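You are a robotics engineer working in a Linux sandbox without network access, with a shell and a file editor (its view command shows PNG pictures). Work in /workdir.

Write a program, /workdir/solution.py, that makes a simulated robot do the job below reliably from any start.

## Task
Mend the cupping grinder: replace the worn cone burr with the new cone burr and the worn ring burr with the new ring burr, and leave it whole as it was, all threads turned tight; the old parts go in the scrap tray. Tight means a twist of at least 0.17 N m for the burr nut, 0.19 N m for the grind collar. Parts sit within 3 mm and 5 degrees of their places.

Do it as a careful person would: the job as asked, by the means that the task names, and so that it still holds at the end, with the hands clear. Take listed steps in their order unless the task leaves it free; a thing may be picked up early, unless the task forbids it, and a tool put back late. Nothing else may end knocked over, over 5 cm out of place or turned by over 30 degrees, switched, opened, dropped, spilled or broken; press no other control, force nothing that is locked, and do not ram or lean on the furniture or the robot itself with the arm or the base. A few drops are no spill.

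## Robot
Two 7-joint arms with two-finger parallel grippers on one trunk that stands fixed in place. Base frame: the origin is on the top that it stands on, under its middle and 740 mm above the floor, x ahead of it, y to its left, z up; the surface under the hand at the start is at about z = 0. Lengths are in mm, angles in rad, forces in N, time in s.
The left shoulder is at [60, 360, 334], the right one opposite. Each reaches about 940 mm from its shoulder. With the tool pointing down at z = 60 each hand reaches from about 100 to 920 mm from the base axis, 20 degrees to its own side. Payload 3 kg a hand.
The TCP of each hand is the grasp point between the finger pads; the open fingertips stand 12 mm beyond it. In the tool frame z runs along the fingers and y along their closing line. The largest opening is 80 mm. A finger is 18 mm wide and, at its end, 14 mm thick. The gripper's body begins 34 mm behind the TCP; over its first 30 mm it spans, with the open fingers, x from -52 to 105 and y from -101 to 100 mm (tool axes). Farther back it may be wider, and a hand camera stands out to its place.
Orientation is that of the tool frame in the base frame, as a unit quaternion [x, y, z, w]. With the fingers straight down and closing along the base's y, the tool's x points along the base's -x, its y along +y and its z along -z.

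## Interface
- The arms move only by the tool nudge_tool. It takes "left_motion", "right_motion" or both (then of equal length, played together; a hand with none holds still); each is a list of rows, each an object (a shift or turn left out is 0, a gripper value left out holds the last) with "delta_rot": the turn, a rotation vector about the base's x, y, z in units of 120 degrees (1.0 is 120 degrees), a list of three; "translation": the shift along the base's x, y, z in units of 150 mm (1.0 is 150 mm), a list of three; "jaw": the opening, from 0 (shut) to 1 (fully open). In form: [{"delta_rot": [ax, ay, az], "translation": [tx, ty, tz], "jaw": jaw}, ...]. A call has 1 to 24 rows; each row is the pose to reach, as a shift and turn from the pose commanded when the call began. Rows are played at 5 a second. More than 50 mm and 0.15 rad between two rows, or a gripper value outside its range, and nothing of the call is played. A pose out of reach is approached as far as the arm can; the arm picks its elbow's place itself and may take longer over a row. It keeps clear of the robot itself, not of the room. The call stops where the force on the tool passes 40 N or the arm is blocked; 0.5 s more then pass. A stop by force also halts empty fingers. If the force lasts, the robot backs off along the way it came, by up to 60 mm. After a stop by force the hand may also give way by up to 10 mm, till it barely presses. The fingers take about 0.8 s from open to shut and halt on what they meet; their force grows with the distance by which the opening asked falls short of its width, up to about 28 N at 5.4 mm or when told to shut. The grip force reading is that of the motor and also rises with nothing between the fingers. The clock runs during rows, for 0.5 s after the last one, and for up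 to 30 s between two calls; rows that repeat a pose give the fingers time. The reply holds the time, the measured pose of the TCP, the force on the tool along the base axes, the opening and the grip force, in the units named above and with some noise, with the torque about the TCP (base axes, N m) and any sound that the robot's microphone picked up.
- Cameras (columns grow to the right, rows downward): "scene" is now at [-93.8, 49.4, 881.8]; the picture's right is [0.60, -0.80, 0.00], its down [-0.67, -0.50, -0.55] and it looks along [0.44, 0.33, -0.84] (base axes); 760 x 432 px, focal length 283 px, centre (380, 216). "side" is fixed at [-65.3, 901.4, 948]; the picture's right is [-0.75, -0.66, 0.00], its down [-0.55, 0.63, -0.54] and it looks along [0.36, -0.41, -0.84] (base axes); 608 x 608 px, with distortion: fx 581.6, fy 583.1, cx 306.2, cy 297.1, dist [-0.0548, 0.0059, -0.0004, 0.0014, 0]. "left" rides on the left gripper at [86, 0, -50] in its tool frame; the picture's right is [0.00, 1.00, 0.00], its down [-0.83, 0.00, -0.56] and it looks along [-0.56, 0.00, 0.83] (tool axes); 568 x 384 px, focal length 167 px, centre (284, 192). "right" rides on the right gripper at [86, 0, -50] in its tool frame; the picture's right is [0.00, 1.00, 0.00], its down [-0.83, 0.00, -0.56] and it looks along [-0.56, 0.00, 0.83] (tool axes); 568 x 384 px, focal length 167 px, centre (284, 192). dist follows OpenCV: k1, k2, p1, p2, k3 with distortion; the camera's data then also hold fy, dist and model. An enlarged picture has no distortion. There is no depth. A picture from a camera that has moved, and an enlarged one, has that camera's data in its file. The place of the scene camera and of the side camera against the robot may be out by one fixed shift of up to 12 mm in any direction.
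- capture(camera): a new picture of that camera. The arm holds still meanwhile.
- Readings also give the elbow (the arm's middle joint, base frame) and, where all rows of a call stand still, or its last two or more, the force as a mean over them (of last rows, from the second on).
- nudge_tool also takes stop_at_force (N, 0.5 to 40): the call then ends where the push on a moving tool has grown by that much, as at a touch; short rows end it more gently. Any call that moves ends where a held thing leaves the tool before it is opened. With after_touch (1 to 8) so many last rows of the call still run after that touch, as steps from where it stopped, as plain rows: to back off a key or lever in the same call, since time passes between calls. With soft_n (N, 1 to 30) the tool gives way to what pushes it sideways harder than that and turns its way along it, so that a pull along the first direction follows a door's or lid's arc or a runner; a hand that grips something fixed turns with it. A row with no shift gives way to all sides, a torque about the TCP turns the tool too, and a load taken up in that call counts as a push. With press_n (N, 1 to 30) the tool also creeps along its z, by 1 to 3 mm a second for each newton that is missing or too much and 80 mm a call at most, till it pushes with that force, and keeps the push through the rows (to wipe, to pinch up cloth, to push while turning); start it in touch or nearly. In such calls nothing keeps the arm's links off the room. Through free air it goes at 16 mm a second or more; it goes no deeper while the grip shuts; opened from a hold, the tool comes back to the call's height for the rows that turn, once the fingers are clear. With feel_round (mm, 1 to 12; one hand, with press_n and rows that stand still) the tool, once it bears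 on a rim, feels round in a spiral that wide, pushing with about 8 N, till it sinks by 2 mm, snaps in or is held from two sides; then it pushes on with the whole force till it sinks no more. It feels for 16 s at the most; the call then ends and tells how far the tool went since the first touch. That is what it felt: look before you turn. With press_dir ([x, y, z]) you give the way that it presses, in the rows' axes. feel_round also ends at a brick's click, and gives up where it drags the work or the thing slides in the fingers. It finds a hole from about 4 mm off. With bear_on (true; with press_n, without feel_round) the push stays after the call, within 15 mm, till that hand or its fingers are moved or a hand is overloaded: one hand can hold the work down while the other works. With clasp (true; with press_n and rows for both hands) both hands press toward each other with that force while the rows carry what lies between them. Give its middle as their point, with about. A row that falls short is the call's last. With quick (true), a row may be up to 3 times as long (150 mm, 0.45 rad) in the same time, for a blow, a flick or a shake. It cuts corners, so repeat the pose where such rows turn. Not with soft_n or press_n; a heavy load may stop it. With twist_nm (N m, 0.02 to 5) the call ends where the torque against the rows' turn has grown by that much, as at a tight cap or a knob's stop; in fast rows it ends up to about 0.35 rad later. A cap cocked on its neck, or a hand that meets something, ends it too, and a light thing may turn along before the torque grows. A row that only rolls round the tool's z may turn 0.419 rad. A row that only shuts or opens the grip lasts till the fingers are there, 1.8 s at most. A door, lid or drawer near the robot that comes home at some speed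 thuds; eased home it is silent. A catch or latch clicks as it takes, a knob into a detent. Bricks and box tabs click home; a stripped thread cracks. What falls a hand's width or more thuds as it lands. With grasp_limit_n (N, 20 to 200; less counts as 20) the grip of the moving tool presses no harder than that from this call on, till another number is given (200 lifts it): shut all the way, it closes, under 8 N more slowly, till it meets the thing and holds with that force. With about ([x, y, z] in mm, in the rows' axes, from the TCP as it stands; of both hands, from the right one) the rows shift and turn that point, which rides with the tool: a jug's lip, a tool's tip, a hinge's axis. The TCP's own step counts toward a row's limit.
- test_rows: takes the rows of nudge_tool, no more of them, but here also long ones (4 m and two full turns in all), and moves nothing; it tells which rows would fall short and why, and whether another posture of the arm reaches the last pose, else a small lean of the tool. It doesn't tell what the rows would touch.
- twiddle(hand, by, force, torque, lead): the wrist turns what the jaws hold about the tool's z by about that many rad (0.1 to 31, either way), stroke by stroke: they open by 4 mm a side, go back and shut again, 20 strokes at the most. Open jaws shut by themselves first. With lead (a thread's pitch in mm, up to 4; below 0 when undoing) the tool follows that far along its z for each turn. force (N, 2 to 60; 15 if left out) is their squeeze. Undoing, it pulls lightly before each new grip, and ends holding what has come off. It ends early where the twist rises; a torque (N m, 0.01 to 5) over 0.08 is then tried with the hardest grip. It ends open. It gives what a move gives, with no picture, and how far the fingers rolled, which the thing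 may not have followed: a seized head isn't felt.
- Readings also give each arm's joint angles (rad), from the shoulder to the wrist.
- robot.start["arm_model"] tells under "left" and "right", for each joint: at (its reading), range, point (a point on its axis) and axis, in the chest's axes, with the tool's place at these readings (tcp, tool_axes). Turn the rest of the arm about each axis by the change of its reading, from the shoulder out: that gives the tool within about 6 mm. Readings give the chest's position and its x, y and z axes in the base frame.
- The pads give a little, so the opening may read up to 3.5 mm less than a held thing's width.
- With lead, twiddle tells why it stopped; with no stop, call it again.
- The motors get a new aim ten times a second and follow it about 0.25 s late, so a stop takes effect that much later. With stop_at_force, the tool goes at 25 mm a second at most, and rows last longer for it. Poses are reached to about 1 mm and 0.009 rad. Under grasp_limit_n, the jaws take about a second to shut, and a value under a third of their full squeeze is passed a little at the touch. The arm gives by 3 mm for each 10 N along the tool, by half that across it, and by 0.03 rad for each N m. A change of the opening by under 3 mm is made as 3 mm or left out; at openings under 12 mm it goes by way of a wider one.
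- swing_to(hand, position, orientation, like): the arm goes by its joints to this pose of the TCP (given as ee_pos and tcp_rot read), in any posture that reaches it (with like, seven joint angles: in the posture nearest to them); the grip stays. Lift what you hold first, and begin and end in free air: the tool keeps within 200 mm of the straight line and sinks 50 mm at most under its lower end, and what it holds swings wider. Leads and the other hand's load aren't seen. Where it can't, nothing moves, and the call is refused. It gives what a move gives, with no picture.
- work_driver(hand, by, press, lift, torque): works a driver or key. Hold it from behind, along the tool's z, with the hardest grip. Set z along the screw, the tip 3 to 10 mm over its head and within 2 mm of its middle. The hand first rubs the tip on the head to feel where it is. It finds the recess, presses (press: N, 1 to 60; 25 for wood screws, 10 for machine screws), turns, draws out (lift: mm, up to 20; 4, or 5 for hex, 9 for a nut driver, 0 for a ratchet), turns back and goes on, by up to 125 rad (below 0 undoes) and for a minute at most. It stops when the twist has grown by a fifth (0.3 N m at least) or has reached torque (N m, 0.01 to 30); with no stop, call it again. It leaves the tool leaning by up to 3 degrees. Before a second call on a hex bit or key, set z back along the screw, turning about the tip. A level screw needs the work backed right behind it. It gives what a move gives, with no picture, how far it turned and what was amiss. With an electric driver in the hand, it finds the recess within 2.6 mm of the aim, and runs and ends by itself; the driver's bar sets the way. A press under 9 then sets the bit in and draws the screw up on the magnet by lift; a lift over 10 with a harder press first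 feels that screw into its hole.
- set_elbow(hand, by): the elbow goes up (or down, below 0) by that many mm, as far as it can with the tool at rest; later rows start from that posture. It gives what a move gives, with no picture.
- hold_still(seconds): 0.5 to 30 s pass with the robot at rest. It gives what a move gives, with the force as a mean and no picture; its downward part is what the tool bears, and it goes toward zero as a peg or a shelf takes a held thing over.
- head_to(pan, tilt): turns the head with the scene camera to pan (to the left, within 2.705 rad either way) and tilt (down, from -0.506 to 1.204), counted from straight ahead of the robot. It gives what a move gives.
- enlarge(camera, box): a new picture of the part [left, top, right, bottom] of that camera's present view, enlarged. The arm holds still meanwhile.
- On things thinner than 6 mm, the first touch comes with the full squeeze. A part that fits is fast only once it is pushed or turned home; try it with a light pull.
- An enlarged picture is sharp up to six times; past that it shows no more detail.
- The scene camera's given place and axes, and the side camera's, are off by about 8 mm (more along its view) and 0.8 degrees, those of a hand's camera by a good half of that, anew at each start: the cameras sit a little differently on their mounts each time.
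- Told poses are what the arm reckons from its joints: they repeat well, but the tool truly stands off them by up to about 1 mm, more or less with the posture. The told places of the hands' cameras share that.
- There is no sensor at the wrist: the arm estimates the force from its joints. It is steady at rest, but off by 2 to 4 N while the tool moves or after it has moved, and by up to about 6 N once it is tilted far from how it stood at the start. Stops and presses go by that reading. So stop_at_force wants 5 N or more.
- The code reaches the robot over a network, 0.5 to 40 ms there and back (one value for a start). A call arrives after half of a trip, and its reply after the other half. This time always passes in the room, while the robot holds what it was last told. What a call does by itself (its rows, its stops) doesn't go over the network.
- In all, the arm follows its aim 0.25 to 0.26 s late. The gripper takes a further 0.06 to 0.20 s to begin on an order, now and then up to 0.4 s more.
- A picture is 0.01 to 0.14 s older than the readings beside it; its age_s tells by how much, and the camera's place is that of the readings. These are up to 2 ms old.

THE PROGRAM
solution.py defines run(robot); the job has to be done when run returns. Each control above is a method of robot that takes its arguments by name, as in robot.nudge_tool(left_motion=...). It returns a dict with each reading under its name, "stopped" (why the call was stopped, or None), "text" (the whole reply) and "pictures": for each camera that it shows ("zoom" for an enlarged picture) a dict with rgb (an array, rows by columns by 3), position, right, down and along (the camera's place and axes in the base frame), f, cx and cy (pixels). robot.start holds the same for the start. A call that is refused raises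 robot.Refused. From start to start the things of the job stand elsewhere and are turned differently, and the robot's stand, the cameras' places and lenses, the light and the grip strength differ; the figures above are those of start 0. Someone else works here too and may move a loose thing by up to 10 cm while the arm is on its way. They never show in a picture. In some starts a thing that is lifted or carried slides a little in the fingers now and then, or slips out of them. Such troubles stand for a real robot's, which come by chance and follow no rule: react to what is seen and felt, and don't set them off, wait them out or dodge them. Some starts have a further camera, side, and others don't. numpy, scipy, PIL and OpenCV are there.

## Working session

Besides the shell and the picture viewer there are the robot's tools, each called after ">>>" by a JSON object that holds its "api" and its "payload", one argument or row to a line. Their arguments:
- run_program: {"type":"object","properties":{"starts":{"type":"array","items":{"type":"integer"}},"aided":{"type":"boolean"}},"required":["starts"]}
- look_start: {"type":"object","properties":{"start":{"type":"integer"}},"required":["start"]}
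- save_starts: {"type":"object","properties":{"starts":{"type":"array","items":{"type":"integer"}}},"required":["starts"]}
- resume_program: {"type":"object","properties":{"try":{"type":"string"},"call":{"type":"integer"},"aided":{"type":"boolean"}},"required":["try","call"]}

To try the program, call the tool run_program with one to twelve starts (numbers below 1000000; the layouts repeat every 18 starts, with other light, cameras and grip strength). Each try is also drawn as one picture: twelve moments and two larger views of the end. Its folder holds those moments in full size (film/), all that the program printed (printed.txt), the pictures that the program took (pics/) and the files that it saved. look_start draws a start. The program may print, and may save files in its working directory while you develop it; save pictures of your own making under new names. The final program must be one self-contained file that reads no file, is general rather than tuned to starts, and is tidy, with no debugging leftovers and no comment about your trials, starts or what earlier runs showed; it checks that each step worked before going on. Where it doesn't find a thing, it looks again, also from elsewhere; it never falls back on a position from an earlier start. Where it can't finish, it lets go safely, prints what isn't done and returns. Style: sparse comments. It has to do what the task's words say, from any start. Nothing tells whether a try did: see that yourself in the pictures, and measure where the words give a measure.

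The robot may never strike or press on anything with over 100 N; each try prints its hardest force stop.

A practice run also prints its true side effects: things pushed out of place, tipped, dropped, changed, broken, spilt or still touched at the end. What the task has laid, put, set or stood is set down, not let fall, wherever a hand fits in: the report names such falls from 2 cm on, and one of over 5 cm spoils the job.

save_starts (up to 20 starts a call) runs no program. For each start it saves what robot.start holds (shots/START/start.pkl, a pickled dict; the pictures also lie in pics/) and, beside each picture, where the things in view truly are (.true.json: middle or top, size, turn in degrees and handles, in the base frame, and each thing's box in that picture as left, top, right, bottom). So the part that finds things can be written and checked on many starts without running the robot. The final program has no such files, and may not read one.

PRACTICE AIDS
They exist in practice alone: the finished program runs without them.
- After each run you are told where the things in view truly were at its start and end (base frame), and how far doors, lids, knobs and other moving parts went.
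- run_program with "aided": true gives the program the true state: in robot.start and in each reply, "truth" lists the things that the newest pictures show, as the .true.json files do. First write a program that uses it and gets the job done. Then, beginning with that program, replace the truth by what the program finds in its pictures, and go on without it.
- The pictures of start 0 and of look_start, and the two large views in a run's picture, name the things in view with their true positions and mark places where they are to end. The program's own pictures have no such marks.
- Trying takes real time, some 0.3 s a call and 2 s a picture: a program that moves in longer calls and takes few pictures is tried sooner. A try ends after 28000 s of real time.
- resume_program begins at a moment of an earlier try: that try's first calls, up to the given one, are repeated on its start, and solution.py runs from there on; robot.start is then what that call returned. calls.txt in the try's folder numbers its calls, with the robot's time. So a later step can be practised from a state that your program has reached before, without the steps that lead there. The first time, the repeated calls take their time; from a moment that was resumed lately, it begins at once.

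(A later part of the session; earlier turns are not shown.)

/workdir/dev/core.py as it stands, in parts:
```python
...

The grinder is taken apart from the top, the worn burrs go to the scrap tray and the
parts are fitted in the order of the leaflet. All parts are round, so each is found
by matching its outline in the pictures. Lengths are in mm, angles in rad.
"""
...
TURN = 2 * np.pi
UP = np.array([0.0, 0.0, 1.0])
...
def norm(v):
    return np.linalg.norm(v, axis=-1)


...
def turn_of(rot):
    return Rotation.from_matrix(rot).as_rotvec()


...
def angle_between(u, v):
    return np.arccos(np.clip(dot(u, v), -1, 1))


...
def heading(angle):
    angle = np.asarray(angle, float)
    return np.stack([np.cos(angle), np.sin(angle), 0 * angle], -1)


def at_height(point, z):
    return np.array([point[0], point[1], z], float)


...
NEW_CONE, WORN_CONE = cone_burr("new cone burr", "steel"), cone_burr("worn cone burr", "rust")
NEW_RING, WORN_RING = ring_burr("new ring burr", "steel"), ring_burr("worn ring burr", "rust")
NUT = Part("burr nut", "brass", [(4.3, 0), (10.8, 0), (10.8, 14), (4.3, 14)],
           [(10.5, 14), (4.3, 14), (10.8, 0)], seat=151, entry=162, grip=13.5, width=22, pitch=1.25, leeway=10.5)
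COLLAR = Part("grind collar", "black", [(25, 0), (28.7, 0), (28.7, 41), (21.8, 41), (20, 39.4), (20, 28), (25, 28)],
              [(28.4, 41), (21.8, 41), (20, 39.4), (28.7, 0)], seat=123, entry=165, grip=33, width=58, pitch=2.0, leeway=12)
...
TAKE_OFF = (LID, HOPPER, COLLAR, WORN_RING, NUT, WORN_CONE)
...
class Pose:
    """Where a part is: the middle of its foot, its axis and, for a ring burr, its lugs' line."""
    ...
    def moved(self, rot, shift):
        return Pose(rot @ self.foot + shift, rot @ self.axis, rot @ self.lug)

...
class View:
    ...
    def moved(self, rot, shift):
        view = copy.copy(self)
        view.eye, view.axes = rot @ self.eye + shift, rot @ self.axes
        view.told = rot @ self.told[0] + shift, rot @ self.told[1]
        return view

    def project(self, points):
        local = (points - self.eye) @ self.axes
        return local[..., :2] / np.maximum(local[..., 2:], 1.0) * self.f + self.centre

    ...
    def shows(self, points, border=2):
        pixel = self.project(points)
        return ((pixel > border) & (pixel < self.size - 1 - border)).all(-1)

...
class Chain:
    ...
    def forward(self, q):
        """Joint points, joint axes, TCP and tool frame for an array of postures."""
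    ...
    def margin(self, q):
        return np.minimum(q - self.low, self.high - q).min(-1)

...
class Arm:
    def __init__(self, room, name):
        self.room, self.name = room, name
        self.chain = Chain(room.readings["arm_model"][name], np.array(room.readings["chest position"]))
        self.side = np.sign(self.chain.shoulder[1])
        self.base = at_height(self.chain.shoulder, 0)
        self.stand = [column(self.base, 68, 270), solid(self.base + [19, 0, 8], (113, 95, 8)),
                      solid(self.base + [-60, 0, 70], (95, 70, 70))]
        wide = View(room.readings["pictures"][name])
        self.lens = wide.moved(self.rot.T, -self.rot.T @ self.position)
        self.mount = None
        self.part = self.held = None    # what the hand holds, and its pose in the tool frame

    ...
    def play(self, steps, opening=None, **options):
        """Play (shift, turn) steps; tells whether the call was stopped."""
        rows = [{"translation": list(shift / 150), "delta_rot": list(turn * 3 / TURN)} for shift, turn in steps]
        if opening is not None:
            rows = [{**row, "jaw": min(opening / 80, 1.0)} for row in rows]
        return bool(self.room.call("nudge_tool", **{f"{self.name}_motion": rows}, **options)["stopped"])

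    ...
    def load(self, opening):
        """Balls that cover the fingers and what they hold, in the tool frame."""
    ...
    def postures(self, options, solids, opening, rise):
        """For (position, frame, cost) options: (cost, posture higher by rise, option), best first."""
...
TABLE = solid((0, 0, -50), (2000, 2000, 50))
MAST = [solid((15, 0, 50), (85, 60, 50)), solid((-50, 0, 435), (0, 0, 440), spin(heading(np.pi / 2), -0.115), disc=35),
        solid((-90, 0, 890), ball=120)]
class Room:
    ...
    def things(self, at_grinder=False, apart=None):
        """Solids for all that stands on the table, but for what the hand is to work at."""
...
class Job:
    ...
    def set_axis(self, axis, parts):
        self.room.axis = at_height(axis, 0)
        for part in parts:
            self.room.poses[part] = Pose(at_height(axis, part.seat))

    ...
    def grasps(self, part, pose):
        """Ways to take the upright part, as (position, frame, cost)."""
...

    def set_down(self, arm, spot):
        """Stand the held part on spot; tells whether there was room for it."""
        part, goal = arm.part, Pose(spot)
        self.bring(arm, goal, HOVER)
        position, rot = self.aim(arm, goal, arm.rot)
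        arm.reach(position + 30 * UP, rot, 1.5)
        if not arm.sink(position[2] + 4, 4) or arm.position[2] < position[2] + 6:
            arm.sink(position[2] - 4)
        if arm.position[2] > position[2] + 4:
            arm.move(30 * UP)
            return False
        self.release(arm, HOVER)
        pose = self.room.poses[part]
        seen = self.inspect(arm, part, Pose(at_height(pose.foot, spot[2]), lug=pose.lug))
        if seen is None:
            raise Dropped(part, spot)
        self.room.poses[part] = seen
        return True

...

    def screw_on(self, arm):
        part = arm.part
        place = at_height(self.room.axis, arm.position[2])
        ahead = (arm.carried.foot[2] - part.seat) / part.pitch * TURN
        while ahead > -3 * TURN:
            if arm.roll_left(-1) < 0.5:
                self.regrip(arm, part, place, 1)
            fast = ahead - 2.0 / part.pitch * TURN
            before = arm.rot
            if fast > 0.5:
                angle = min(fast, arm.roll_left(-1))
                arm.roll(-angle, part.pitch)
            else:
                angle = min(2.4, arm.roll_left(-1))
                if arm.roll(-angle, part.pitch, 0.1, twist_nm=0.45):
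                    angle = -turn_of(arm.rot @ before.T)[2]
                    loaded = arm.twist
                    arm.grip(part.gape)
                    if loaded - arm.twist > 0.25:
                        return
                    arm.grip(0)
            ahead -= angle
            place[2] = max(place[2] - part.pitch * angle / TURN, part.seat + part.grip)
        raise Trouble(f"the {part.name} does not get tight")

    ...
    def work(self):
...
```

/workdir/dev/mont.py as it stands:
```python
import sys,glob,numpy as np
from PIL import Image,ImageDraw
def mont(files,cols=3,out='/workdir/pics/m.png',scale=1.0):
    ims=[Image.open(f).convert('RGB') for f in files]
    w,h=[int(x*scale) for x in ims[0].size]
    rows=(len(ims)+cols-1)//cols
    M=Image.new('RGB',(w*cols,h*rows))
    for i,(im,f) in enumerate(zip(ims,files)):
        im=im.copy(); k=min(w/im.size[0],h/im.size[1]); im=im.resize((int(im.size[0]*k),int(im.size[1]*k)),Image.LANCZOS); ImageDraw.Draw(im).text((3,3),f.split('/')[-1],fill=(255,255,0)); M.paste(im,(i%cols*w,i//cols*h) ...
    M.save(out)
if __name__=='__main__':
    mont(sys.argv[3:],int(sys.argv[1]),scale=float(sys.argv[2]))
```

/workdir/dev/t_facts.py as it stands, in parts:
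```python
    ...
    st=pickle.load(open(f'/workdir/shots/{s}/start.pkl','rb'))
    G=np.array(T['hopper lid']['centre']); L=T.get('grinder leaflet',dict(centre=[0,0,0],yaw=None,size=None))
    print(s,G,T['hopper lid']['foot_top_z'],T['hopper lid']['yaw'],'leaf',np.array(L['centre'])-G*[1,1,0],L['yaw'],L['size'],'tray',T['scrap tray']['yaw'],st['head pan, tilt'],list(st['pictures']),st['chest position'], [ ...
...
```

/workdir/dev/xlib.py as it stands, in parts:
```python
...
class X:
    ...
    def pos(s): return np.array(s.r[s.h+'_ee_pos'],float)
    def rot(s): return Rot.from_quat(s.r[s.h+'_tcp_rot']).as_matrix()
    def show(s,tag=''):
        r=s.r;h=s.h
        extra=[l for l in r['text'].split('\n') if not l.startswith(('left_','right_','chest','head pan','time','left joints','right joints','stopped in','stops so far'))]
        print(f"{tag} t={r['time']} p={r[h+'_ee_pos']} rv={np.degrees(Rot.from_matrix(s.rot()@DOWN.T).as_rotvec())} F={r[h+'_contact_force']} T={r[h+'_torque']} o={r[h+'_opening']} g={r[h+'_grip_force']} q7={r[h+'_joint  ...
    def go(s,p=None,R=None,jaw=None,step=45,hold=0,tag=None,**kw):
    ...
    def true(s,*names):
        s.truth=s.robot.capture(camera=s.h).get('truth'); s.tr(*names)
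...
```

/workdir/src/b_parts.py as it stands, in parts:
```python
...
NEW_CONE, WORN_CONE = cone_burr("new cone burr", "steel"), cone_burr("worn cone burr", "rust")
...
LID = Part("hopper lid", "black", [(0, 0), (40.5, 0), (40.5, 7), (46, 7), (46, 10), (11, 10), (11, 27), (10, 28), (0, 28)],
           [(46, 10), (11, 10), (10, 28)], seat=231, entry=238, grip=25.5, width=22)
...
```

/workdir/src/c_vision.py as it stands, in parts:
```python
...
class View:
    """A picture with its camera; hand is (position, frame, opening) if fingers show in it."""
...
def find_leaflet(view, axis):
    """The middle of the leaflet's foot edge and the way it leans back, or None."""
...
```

```bash
cd /workdir; cat > dev/fake.py <<'E'
"""Kinematic stand-in for the robot: checks logic and planner only."""
import sys,json,glob,pickle,time,traceback
import core
from core import *
np.set_printoptions(precision=1,suppress=True,linewidth=170)
class Fake:
    class Refused(Exception): pass
    def __init__(s,n):
        s.start=pickle.load(open(f'/workdir/shots/{n}/start.pkl','rb')); s.r=dict(s.start); s.t=0; s.calls=0; s.swings=0
        L=[((356,400),(181,697),(368,564),(320,207)),((306,50),(297,242),(221,179),(237,-217)),((306,50),(221,166),(195,332),(295,-187)),((306,50),(124,158),(264,195),(292,-187)),((356,100),(454,126),(311,246),(342,-199)),((356,100),(280,305),(167,455),(392,-239)),((356,0),(250,151),(405,105),(219,-202)),((356,100),(353,357),(371,287),(219,-216)),((306,50),(303,245),(204,256),(191,-250)),((356,0),(235,125),(402,294),(284,-196)),((356,0),(365,124),(230,135),(330,-184)),((356,200),(313,520),(97,481),(414,-77)),((356,0),(414,215),(186,196),(284,-248)),((256,50),(304,398),(72,114),(137,-220)),((356,50),(319,269),(256,200),(356,-227)),((356,100),(238,259),(215,436),(288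,-199)),((306,350),(49,661),(374,550),(249,144)),((306,150),(96,157),(251,315),(247,-153))][n%18]
        G,c,r,t=[at_height(x,0) for x in L]; s.G=G
        T={}
        for f in glob.glob(f'/workdir/shots/{n}/pics/*.true.json'):
            for x in json.load(open(f))['things']: T[x['name']]=x
        lf=T.get('grinder leaflet',dict(centre=G+[235,0,0],yaw=-90)); b=heading(np.radians(lf['yaw']+90))
        s.leaf=(at_height(lf['centre'],0)-96.5*b,b); s.tray=(t,heading(np.radians(T['scrap tray']['yaw'])))
        s.P={p:Pose(G+p.seat*UP,lug=heading(np.pi/2)) for p in TAKE_OFF}; s.P[NEW_CONE]=Pose(c); s.P[NEW_RING]=Pose(r,lug=heading(n*0.7))
        s.ch={h:Chain(s.start['arm_model'][h],np.array(s.start['chest position'])) for h in('left','right')}
        s.q={h:np.array(s.start[h+'_joint angles']) for h in s.ch}; s.held={h:None for h in s.ch}; s.fast={NUT:1,COLLAR:1}
    def pose(s,h): _,_,p,R=s.ch[h].forward(s.q[h]); return p[0],R[0]
    def reply(s,stopped=None):
        s.calls+=1
        for h in s.ch:
            p,R=s.pose(h); s.r.update({h+'_ee_pos':p,h+'_tcp_rot':Rotation.from_matrix(R).as_quat(),h+'_joint angles':s.q[h]})
            if s.held[h]: s.P[s.held[h][0]]=s.held[h][1].moved(R,p)
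        s.r['stopped']=stopped; return dict(s.r)
    def swing_to(s,hand,position,orientation,like):
        s.t+=abs(s.q[hand]-like).max()/0.7+0.8; s.swings+=1; s.q[hand]=np.array(like); return s.reply()
    def head_to(s,pan,tilt): return s.reply()
    def enlarge(s,camera,box):
        s.calls+=1; p=dict(s.start['pictures'][camera]); k=p['rgb'].shape[0]/(box[3]-box[1])
        if camera!='scene':
            c=[a for a in s.room.arms if a.name==camera][0].camera; p.update(position=c.eye,right=c.axes[:,0],down=c.axes[:,1],along=c.axes[:,2])
        p.update(f=p['f']*k,cx=(p['cx']-box[0])*k,cy=(p['cy']-box[1])*k,rgb=p['rgb']*0+100); return {'pictures':{'zoom':p}}
    def nudge_tool(s,left_motion=None,right_motion=None,stop_at_force=None,twist_nm=None):
        h='left' if left_motion else 'right'; rows=left_motion or right_motion; p0,R0=s.pose(h); s.t+=0.5; s.r[h+'_torque']=[0,0,0]
        assert len(rows)<=24; last=np.zeros(3); lastr=np.zeros(3)
        for row in rows:
            s.t+=0.2; d=np.array(row['translation'])*150; rv=np.array(row['delta_rot'])*TURN/3; assert norm(d-last)<=50 and norm(rv-lastr)<0.419
            p=p0+d; R=Rotation.from_rotvec(rv).as_matrix()@R0; stop=None
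            if 'jaw' in row:
                s.t+=0.3; s.r[h+'_opening']=row['jaw']*80; s.held[h]=None
                if row['jaw']==0:
                    for part,P in s.P.items():
                        l=P.moved(R.T,-R.T@p)
                        if norm(P.foot+part.grip*UP-part.wall*R[:,1]-p)<5: s.held[h]=(part,l); s.r[h+'_opening']=part.width
            if s.held[h]:
                part,l=s.held[h]; P=l.moved(R,p); on=norm((P.foot-s.G)[:2])<5; entry=part.seat+(7 if part.pitch else 0); floor=entry if on else 4 if norm(P.foot-s.tray[0])<60 else 0
                if part.pitch and on and s.P[part].foot[2]<entry+0.01 and (abs(rv[2])>1e-6 or s.P[part].foot[2]<entry-0.01):
                    z=s.P[part].foot[2]+(rv-lastr)[2]*part.pitch/TURN
                    if z<part.seat-0.05: z=part.seat; stop=twist_nm and 'twist'; s.r[h+'_torque']=[0,0,0.5]
                    p[2]+=z-P.foot[2]
                elif P.foot[2]<floor: p[2]+=floor-P.foot[2]; stop=stop_at_force and 'force'
            q=s.q[h].copy(); w=s.ch[h].forward(q)[1][6,0]; q[6]+=(rv-lastr)@w
            for _ in range(4):
                pts,ax,t,Rt=s.ch[h].forward(q); J=np.vstack([np.cross(ax[:,0],t-pts[:,0]).T/200,ax[:,0].T])
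                q=np.clip(q+np.linalg.pinv(J)@np.r_[(p-t[0])/200,turn_of(R@Rt[0].T)],s.ch[h].low,s.ch[h].high)
            s.q[h]=q; last,lastr=d,rv; s.reply(); s.calls-=1
            if stop: break
        return s.reply(stop)
def go(n,verbose):
    F=Fake(n)
    def up(view,part,foot,half,*a,**k):
        P=F.P[part]
        if abs(P.foot-foot)[:2].max()<half and view.shows(P.foot+part.face*UP,5): return Pose(at_height(P.foot,foot[2]))
    core.find_upright=up; core.find_lugs=lambda v,part,p:(Pose(p.foot,lug=F.P[part].lug),9)
    core.find_held=lambda v,part,p:(p,1); core.find_slots=lambda v,a:heading(np.pi/2); core.find_leaflet=lambda v,a:F.leaf
    core.find_tray=lambda v,near,half:F.tray if view_has(v,F.tray[0]) else None
    view_has=lambda v,p:v.shows(p+62*heading(np.arange(6))).all()
    core.solve_mount=lambda views,part,pose:(np.zeros(6),pose,0)
    J=Job(F); F.room=J.room; t0=time.process_time(); log=[]
    def wrapm(name):
        f=getattr(J,name)
        def g(*a,**k):
            r=f(*a,**k); arm=J.room.active
            if name=='survey': log.append(f'survey t={F.t:.0f} views={len(J.room.views)} worker={J.worker.name}')
            if name=='take' and a[0].colour=='steel': log.append(f'{a[0].name[4:8]}:{r.name[0]} lean={angle_between(r.held.axis,-UP):.2f} q5={r.joints[4]:.1f}')
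            if name=='set_down': log.append(str(a[1][:2].astype(int)))
            if verbose: print(name,[getattr(x,'name',x) for x in a],f't={F.t:.0f}',arm.joints)
            return r
        setattr(J,name,g)
    for m in ('survey','take','set_down','insert','screw_on'): wrapm(m)
    try: J.work(); res='OK'
    except Exception as e:
        res=repr(e)
        if verbose or not isinstance(e,Trouble): traceback.print_exc()
    print(n,res,f't={F.t:.0f} calls={F.calls} swings={F.swings} cpu={time.process_time()-t0:.0f}',' '.join(log),flush=True)
if __name__=='__main__':
    for n in sys.argv[1:]: go(int(n),len(sys.argv)==2)
E
cd dev; OMP_NUM_THREADS=1 python3 fake.py 7
```

```text
survey [] t=24 [ 0.6 -0.5  0.1  2.4  0.   1.2  0.7]
take ['hopper lid'] t=31 [ 0.6 -0.4  0.1  2.6  0.   0.9  0.7]
set_down ['left', array([ 416., -140.,    0.])] t=41 [ 0.9  0.6  0.1  2.  -0.   0.6  0.6]
take ['bean hopper'] t=50 [ 0.8 -0.3  0.   2.6  0.   0.9  0.8]
set_down ['left', array([216., -40.,   0.])] t=59 [ 1.2  0.1  0.   2.5 -0.   0.5  1.2]
7 Trouble('the grind collar cannot be gripped') t=101 calls=97 swings=22 cpu=2 survey t=24 views=6 worker=left [ 416 -140] [216 -40]Traceback (most recent call last):
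  File "/workdir/dev/fake.py", line 83, in go
    try: J.work(); res='OK'
         ~~~~~~^^
  File "/workdir/dev/core.py", line 1242, in work
    self.remove(part)
    ~~~~~~~~~~~^^^^^^
  File "/workdir/dev/core.py", line 1220, in remove
    arm = self.take(part)
  File "/workdir/dev/fake.py", line 75, in g
    r=f(*a,**k); arm=J.room.active
  File "/workdir/dev/core.py", line 1073, in take
    raise Trouble(f"the {part.name} cannot be gripped")
core.Trouble: the grind collar cannot be gripped
```

```bash
cd /workdir/dev; wc -l ../src/*.py; sed -i "s/for part,P in s.P.items():/for part,P in sorted(s.P.items(),key=lambda x:x[0].width):/" fake.py; export OMP_NUM_THREADS=1; python3 fake.py 0 1 2 3 4 5 6 7 8 > /tmp/a.txt 2>&1 & python3 fake.py 9 10 11 12 13 14 15 16 17 > /tmp/b.txt 2>&1; wait; cat /tmp/a.txt /tmp/b.txt
```

```text
   84 ../src/a_head.py
   84 ../src/b_parts.py
  291 ../src/c_vision.py
  114 ../src/d_kin.py
  179 ../src/e_arm.py
  144 ../src/f_room.py
  349 ../src/g_job.py
 1245 total
0 OK t=533 calls=354 swings=57 cpu=12 survey t=22 views=5 worker=left [336 720] [456  60] [496 720] [327 183] [256  60] [310 238] cone:l lean=0.00 q5=0.9 ring:l lean=0.00 q5=-0.9
1 OK t=546 calls=357 swings=60 cpu=16 survey t=23 views=4 worker=left [ 446 -190] [186 -70] [ 346 -110] [ 249 -238] [366 190] [ 220 -188] cone:l lean=0.00 q5=-2.6 ring:l lean=0.00 q5=2.7
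2 Trouble('the new ring burr does not show well enough') t=416 calls=274 swings=47 cpu=9 survey t=23 views=5 worker=left [406 390] [186 -70] [366 210] [ 293 -211] [ 166 -190] [ 296 -154] cone:l lean=0.00 q5=2.7
3 OK t=573 calls=376 swings=67 cpu=18 survey t=24 views=2 worker=left [ 466 -190] [186 -70] [ 386 -270] [ 283 -210] [346 -90] [ 302 -155] cone:l lean=0.35 q5=-2.3 [326 230] cone:l lean=0.00 q5=-2.7 ring:l lean=0.00 q5=2.6
4 OutOfReach('the left arm has no way there') t=266 calls=195 swings=32 cpu=5 survey t=23 views=2 worker=left [396 340] [236 -20] [416 -60] [ 331 -221] [436 240] [ 355 -168]
5 OK t=574 calls=383 swings=71 cpu=16 survey t=24 views=5 worker=left [ 236 -100] [396 440] [396 280] [ 402 -261] [376 -80] [ 377 -209] cone:l lean=0.00 q5=-2.6 ring:l lean=0.35 q5=-2.7 [376 -80] ring:l lean=0.00 q5=-0.3
6 OK t=558 calls=373 swings=62 cpu=16 survey t=24 views=4 worker=left [396 300] [ 376 -200] [336 180] [ 227 -225] [196 -60] [ 207 -171] cone:l lean=0.00 q5=-2.7 ring:l lean=0.00 q5=0.0 [416 160]
7 OK t=548 calls=360 swings=61 cpu=14 survey t=24 views=6 worker=left [ 416 -140] [216 -40] [416 440] [ 217 -240] [ 536 -100] [ 220 -183] cone:l lean=0.00 q5=-2.7 ring:l lean=0.00 q5=-2.7
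8 OutOfReach('the left arm has no way there') t=148 calls=119 swings=24 cpu=3 survey t=28 views=8 worker=left [466 270] [ 326 -150] [206 -90]
9 OK t=550 calls=365 swings=69 cpu=14 survey t=24 views=4 worker=left [536 260] [376 180] [ 416 -220] [ 283 -220] [196 -60] [ 284 -163] cone:l lean=0.00 q5=2.6 ring:l lean=0.00 q5=1.0
10 OK t=568 calls=373 swings=75 cpu=16 survey t=24 views=4 worker=left [396 340] [356 220] [216 -80] [ 339 -207] [196  40] [ 317 -153] cone:l lean=0.00 q5=-0.6 ring:l lean=0.00 q5=2.7
11 OK t=573 calls=387 swings=69 cpu=15 survey t=28 views=11 worker=left [236   0] [416 420] [536 500] [ 413 -101] [ 256 -140] [415 -44] cone:l lean=0.00 q5=-2.7 ring:l lean=0.35 q5=2.7 [ 256 -140] ring:l lean=0.00 q5=0.2
12 OK t=569 calls=379 swings=67 cpu=17 survey t=24 views=4 worker=left [456 340] [ 216 -120] [ 416 -160] [ 268 -267] [196  40] [ 304 -221] cone:l lean=0.00 q5=0.7 ring:l lean=0.35 q5=-2.8 [376 200] ring:l lean=0.00 q5=-0.9
13 OutOfReach('the left arm has no way there') t=147 calls=114 swings=22 cpu=4 survey t=24 views=5 worker=left [ 316 -270] [ 256 -130] [416 350]
14 OK t=558 calls=366 swings=71 cpu=15 survey t=24 views=2 worker=left [236 -70] [396 210] [416 330] [ 371 -246] [ 416 -110] [ 336 -200] cone:l lean=0.00 q5=-2.7 ring:l lean=0.00 q5=2.7
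15 OK t=584 calls=406 swings=75 cpu=17 survey t=23 views=10 worker=left [416 320] [216 -20] [536 400] [ 284 -223] [396 -80] [ 292 -166] cone:l lean=0.35 q5=2.6 [536 280] cone:l lean=0.00 q5=0.2 ring:l lean=0.35 q5=2.8 [396 -80] ring:l lean=0.00 q5=0.3
16 OK t=683 calls=437 swings=98 cpu=21 survey t=33 views=12 worker=right [126 170] [206  10] [326  10] [244 119] [346 130] [255 176] cone:l lean=0.00 q5=2.7 [406  10] cone:r lean=0.00 q5=-0.1 ring:l lean=0.00 q5=-0.9 [406  10] ring:r lean=0.00 q5=-0.1
Traceback (most recent call last):
  File "/workdir/dev/fake.py", line 83, in go
    try: J.work(); res='OK'
         ~~~~~~^^
  File "/workdir/dev/core.py", line 1244, in work
    self.install(part)
    ~~~~~~~~~~~~^^^^^^
  File "/workdir/dev/core.py", line 1232, in install
    self.insert(arm)
    ~~~~~~~~~~~^^^^^
  File "/workdir/dev/fake.py", line 75, in g
    r=f(*a,**k); arm=J.room.active
  File "/workdir/dev/core.py", line 1178, in insert
    goal = Pose(at_height(self.room.axis, part.seat), lug=self.room.slots)
                                          ^^^^^^^^^
AttributeError: 'NoneType' object has no attribute 'seat'
17 AttributeError("'NoneType' object has no attribute 'seat'") t=342 calls=255 swings=45 cpu=24 survey t=27 views=7 worker=left [406 410] [186  10] [ 386 -190] [ 238 -176] [326 -10] [ 258 -122] cone:l lean=0.35 q5=2.7 [ 466 -170] cone:l lean=0.35 q5=0.3 [ 466 -170] cone:l lean=0.35 q5=0.3 [ 466 -170]
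```

```bash
cd /workdir/dev; cat > t_cost.py <<'E'
from fake import *
for n in range(18):
    F=Fake(n); J=Job(F); R=J.room; F.room=R
    J.set_axis(F.G,()); R.leaflet=F.leaf; R.tray=F.tray; R.poses.update({p:F.P[p] for p in (NEW_CONE,NEW_RING)})
    out=[]
    for arm in R.arms:
        o=arm.name[0]+':'
        for name,part,pose,ag in (('G',NUT,Pose(F.G+151*UP),1),('lid',LID,Pose(F.G+231*UP),1),('c',NEW_CONE,F.P[NEW_CONE],0),('r',NEW_RING,F.P[NEW_RING],0),('t',WORN_CONE,Pose(F.tray[0]+4*UP),0)):
            r=arm.postures(J.grasps(part,pose),[TABLE,*MAST,*R.things(ag,part)],part.gape,50)
            if r:
                c,q,op=r[0]; lean=angle_between(op[1][:,2],-UP); o+=f" {name}={c:4.1f}{'F' if abs(q[4])>1.6 else ' '}{'L' if lean>.1 else ' '}m{arm.chain.margin(q):.2f}"
            else: o+=f' {name}=   none    '
        out.append(o)
    print(f'{n:2d}',' | '.join(out))
E
python3 t_cost.py
```

```text
 0 l: G= 3.7  m0.07 lid= 2.5  m0.20 c= 1.8  m0.27 r= 1.6  m0.29 t= 2.3F m0.17 | r: G=   none     lid=   none     c=   none     r=   none     t= 0.5  m0.91
 1 l: G= 1.0  m0.34 lid= 0.3  m0.45 c= 1.6F m0.24 r= 2.1F m0.15 t= 0.7  m1.03 | r: G= 0.2  m0.59 lid= 0.1  m0.70 c= 0.8  m1.07 r= 0.8  m0.87 t= 2.2F m0.15
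 2 l: G= 1.0  m0.34 lid= 0.4  m0.45 c= 2.0F m0.15 r=   none     t= 0.6  m0.99 | r: G= 0.2  m0.59 lid= 0.2  m0.70 c= 1.0  m0.43 r= 1.0  m0.92 t= 2.1F m0.17
 3 l: G= 1.0  m0.34 lid= 0.3  m0.45 c= 8.1FLm0.19 r= 1.7F m0.21 t= 0.6  m0.99 | r: G= 0.2  m0.59 lid= 0.1  m0.70 c= 0.9  m0.74 r= 1.2  m0.41 t= 2.0F m0.17
 4 l: G= 1.0  m0.33 lid= 0.3  m0.45 c=   none     r= 2.0F m0.18 t= 0.6  m1.12 | r: G= 0.2  m0.83 lid= 0.1  m0.93 c=   none     r= 0.8  m0.53 t= 2.8F m0.14
 5 l: G= 1.0  m0.33 lid= 0.3  m0.45 c= 2.3F m0.16 r=11.7FLm0.10 t= 0.7  m0.98 | r: G= 0.2  m0.83 lid= 0.1  m0.93 c= 0.9  m0.93 r= 8.0 Lm0.57 t= 1.7  m0.24
 6 l: G= 0.2  m0.55 lid= 0.1  m0.66 c= 2.0F m0.20 r= 1.2  m0.42 t= 0.6  m0.77 | r: G= 0.2  m0.56 lid= 0.2  m0.66 c= 0.8  m0.81 r= 1.6  m0.46 t= 7.8FLm0.19
 7 l: G= 1.0  m0.33 lid= 0.3  m0.45 c= 2.1F m0.20 r= 2.6F m0.16 t= 0.7  m1.00 | r: G= 0.2  m0.83 lid= 0.1  m0.93 c= 2.2  m0.66 r= 1.1  m0.88 t= 7.4FLm0.19
 8 l: G= 1.0  m0.34 lid= 0.3  m0.45 c= 1.7F m0.23 r= 9.0FLm0.05 t= 0.6  m1.11 | r: G= 0.2  m0.59 lid= 0.2  m0.70 c= 0.7  m1.06 r= 0.8  m1.10 t= 8.5FLm0.14
 9 l: G= 0.2  m0.55 lid= 0.1  m0.66 c= 2.1F m0.20 r= 2.0  m0.24 t= 0.6  m1.01 | r: G= 0.2  m0.55 lid= 0.1  m0.66 c= 0.8  m0.70 r= 1.5  m0.81 t= 1.9F m0.16
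10 l: G= 0.2  m0.55 lid= 0.2  m0.66 c= 1.3  m0.31 r= 2.1F m0.18 t= 0.6  m0.96 | r: G= 0.2  m0.55 lid= 0.1  m0.66 c= 1.3  m0.41 r= 0.8  m0.73 t= 2.5F m0.15
11 l: G= 2.6  m0.16 lid= 1.7  m0.29 c= 2.3F m0.19 r= 8.3FLm0.12 t= 0.7  m0.87 | r: G= 0.1  m1.17 lid= 0.1  m1.27 c=   none     r= 8.7 Lm0.48 t= 0.6  m0.49
12 l: G= 0.2  m0.55 lid= 0.2  m0.66 c= 1.2  m0.31 r= 9.1FLm0.03 t= 0.6  m1.07 | r: G= 0.2  m0.55 lid= 0.2  m0.66 c= 0.8  m1.00 r= 0.8  m0.90 t= 1.8F m0.16
13 l: G= 1.8  m0.25 lid= 0.9  m0.37 c= 2.0F m0.16 r=11.9FLm0.13 t= 0.7  m0.96 | r: G= 0.2  m0.52 lid= 0.2  m0.62 c= 3.1  m0.51 r=10.2 Lm0.95 t= 8.0FLm0.15
14 l: G= 0.2  m0.44 lid= 0.2  m0.55 c= 1.9F m0.19 r= 1.9F m0.17 t= 0.6  m1.05 | r: G= 0.1  m0.69 lid= 0.1  m0.79 c= 0.8  m0.99 r= 0.8  m0.99 t= 2.5F m0.14
15 l: G= 1.0  m0.33 lid= 0.3  m0.45 c= 7.6FLm0.19 r= 9.7FLm0.05 t= 0.6  m1.03 | r: G= 0.2  m0.83 lid= 0.1  m0.93 c= 0.8  m1.08 r= 7.4 Lm0.70 t= 1.9F m0.17
16 l: G=   none     lid= 4.9  m0.13 c= 2.3F m0.19 r= 1.6  m0.29 t= 2.1F m0.18 | r: G= 0.1  m0.95 lid= 0.1  m0.96 c=   none     r=   none     t= 0.6  m0.78
17 l: G= 3.0  m0.12 lid= 2.0  m0.26 c= 8.4FLm0.15 r= 9.4FLm0.08 t= 0.6  m0.81 | r: G= 0.2  m0.90 lid= 0.1  m1.00 c= 1.3  m0.76 r= 1.0  m0.43 t= 1.9F m0.18
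```

```bash
cd /workdir/dev; cat > t_leaf.py <<'E'
from fake import *
from PIL import Image
for n in range(18):
    F=Fake(n); o=[]
    for cam in ('scene','left','right'):
        v=View(F.start['pictures'][cam]); r=find_leaflet(v,F.G)
        o.append(f"{cam} {r[0]-F.G} {np.degrees(np.arctan2(r[1][1],r[1][0])):.0f}" if r else 'None')
    print(n,F.leaf[0]-F.G,round(np.degrees(np.arctan2(F.leaf[1][1],F.leaf[1][0]))),'|',' | '.join(o))
E
python3 t_leaf.py; cd ..; python3 dev/mont.py 2 1.0 shots/4/pics/000_scene.png shots/4/pics/000_side.png shots/4/pics/000_left.png shots/4/pics/000_right.png
```

```text
0 [138.5   0.    0. ] 0 | scene [168.7  46.3   0. ] -6 | left [167.  58.   0.] -10 | right [172.1  40.9   0. ] -9
1 [121.  119.8   0. ] -10 | scene [131.  126.3   0. ] -10 | left [119.9 115.7   0. ] -9 | right [123.3 109.1   0. ] -10
2 [138.5   0.    0. ] 0 | scene [ 95.9 -93.4   0. ] -2 | left [ 89.9 -88.9   0. ] -5 | right [ 94.1 -96.6   0. ] -5
3 [81.9 77.6  0. ] 5 | scene [75.3 72.9  0. ] 5 | left [94.1 86.6  0. ] 5 | right [88.1 72.9  0. ] 5
4 [138.5   0.    0. ] 0 | scene [185.9  48.    0. ] -5 | left [173.   51.4   0. ] -7 | right [162.7  48.3   0. ] -8
5 [145.6  63.9   0. ] 3 | scene [149.9  72.6   0. ] 3 | left [162.7  67.7   0. ] 2 | right [152.4  59.1   0. ] 3
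6 [134.2  37.8   0. ] -7 | scene [146.4  34.3   0. ] -8 | left [135.3  32.9   0. ] -4 | right [131.9  35.4   0. ] -7
7 [129.9  93.4   0. ] -5 | scene [135.3  89.7   0. ] -4 | left [132.7  92.    0. ] -5 | right [149.  92.   0.] -4
8 [ 106.7 -139.1    0. ] 9 | scene [ 123.3 -123.4    0. ] 8 | left [ 107.9 -125.4    0. ] 9 | right [ 124.1 -151.1    0. ] 9
9 [126.9 -74.4   0. ] 5 | scene [131.9 -83.7   0. ] 8 | left [119.9 -77.1   0. ] 5 | right [134.4 -77.1   0. ] 4
10 [128.3  34.6   0. ] 11 | scene [126.7  18.3   0. ] 9 | left [137.9  31.1   0. ] 11 | right [131.   30.9   0. ] 10
11 [147.6 -75.6   0. ] -2 | scene [167. -70.   0.] -1 | left [163.6 -84.6   0. ] -2 | right [154.1 -82.6   0. ] 0
12 [138.5   0.    0. ] 0 | scene [134.4 -73.7   0. ] -5 | left [107.  -64.6   0. ] -6 | right [107.9 -78.3   0. ] -6
13 [ 91.6 -15.1   0. ] 3 | scene [109.6 -18.6   0. ] 3 | left [ 84.7 -14.    0. ] 3 | right [ 95.9 -14.    0. ] 3
14 [131.6 -86.9   0. ] -3 | scene [137.9 -80.3   0. ] -3 | left [129.3 -91.1   0. ] -3 | right [131.  -86.6   0. ] -3
15 [ 134.7 -113.3    0. ] -4 | scene [ 157.6 -123.7    0. ] -3 | left [ 153.3 -111.4    0. ] -4 | right [ 140.4 -114.6    0. ] -3
16 [110.7 -78.9   0. ] -9 | scene [148.1 -96.6   0. ] -9 | left [128.4 -77.4   0. ] -12 | right [115.6 -79.1   0. ] -10
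17 [135.2 -44.4   0. ] -16 | scene [148.1 -35.7   0. ] -14 | left [135.3 -46.    0. ] -15 | right [137.9 -47.1   0. ] -16
```

View /workdir/pics/m.png

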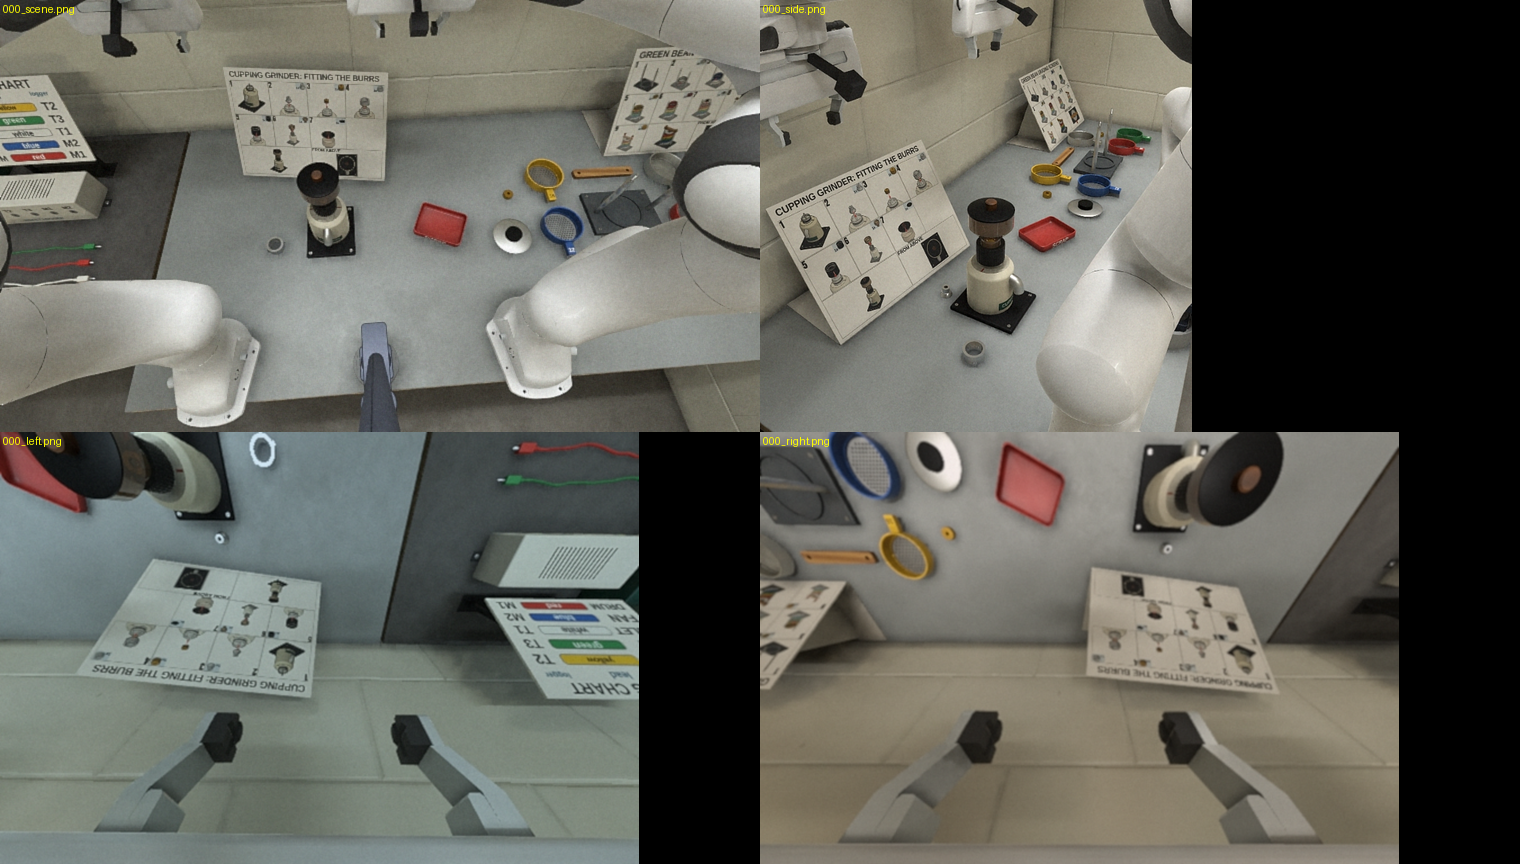

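```bash
cd /workdir/dev; cat > t_prof.py <<'E'
from core import *
from v0 import load
from PIL import Image
import glob
fs=sorted(glob.glob('/workdir/runs/*/pics/*_zoom.png'))
m=np.load('m7.npy')*[1,1,1,.01,.01,.01]
out=[]
for f,mm in (('003_start7/pics/046_zoom.png',None),('007_start7/pics/144_zoom.png',m),('007_start7/pics/143_left.png',m)):
    p=load('/workdir/runs/'+f); v=View(p,mm); k=2 if 'zoom' in f else 4
    im=cv2.resize(p['rgb'],None,fx=k,fy=k,interpolation=cv2.INTER_CUBIC)
    for r,z,c in ((46,9,(255,0,0)),(46,100,(0,255,0)),(36,122,(0,0,255)),(25,140,(255,255,0))):
        for u in v.project(np.array([356,100,z])+r*heading(np.linspace(0,TURN,60))): cv2.circle(im,tuple(((u+.5)*k).astype(int)),1,c,-1)
    u=((v.project(np.array([356,100,90.]))+.5)*k).astype(int); u=np.clip(u,[380,330],np.array(im.shape[1::-1])-[380,330])
    out.append(im[u[1]-330:u[1]+330,u[0]-380:u[0]+380])
Image.fromarray(np.hstack(out[::2])).save('/workdir/pics/m.png')
E
python3 t_prof.py
```

```text
(no output)
```

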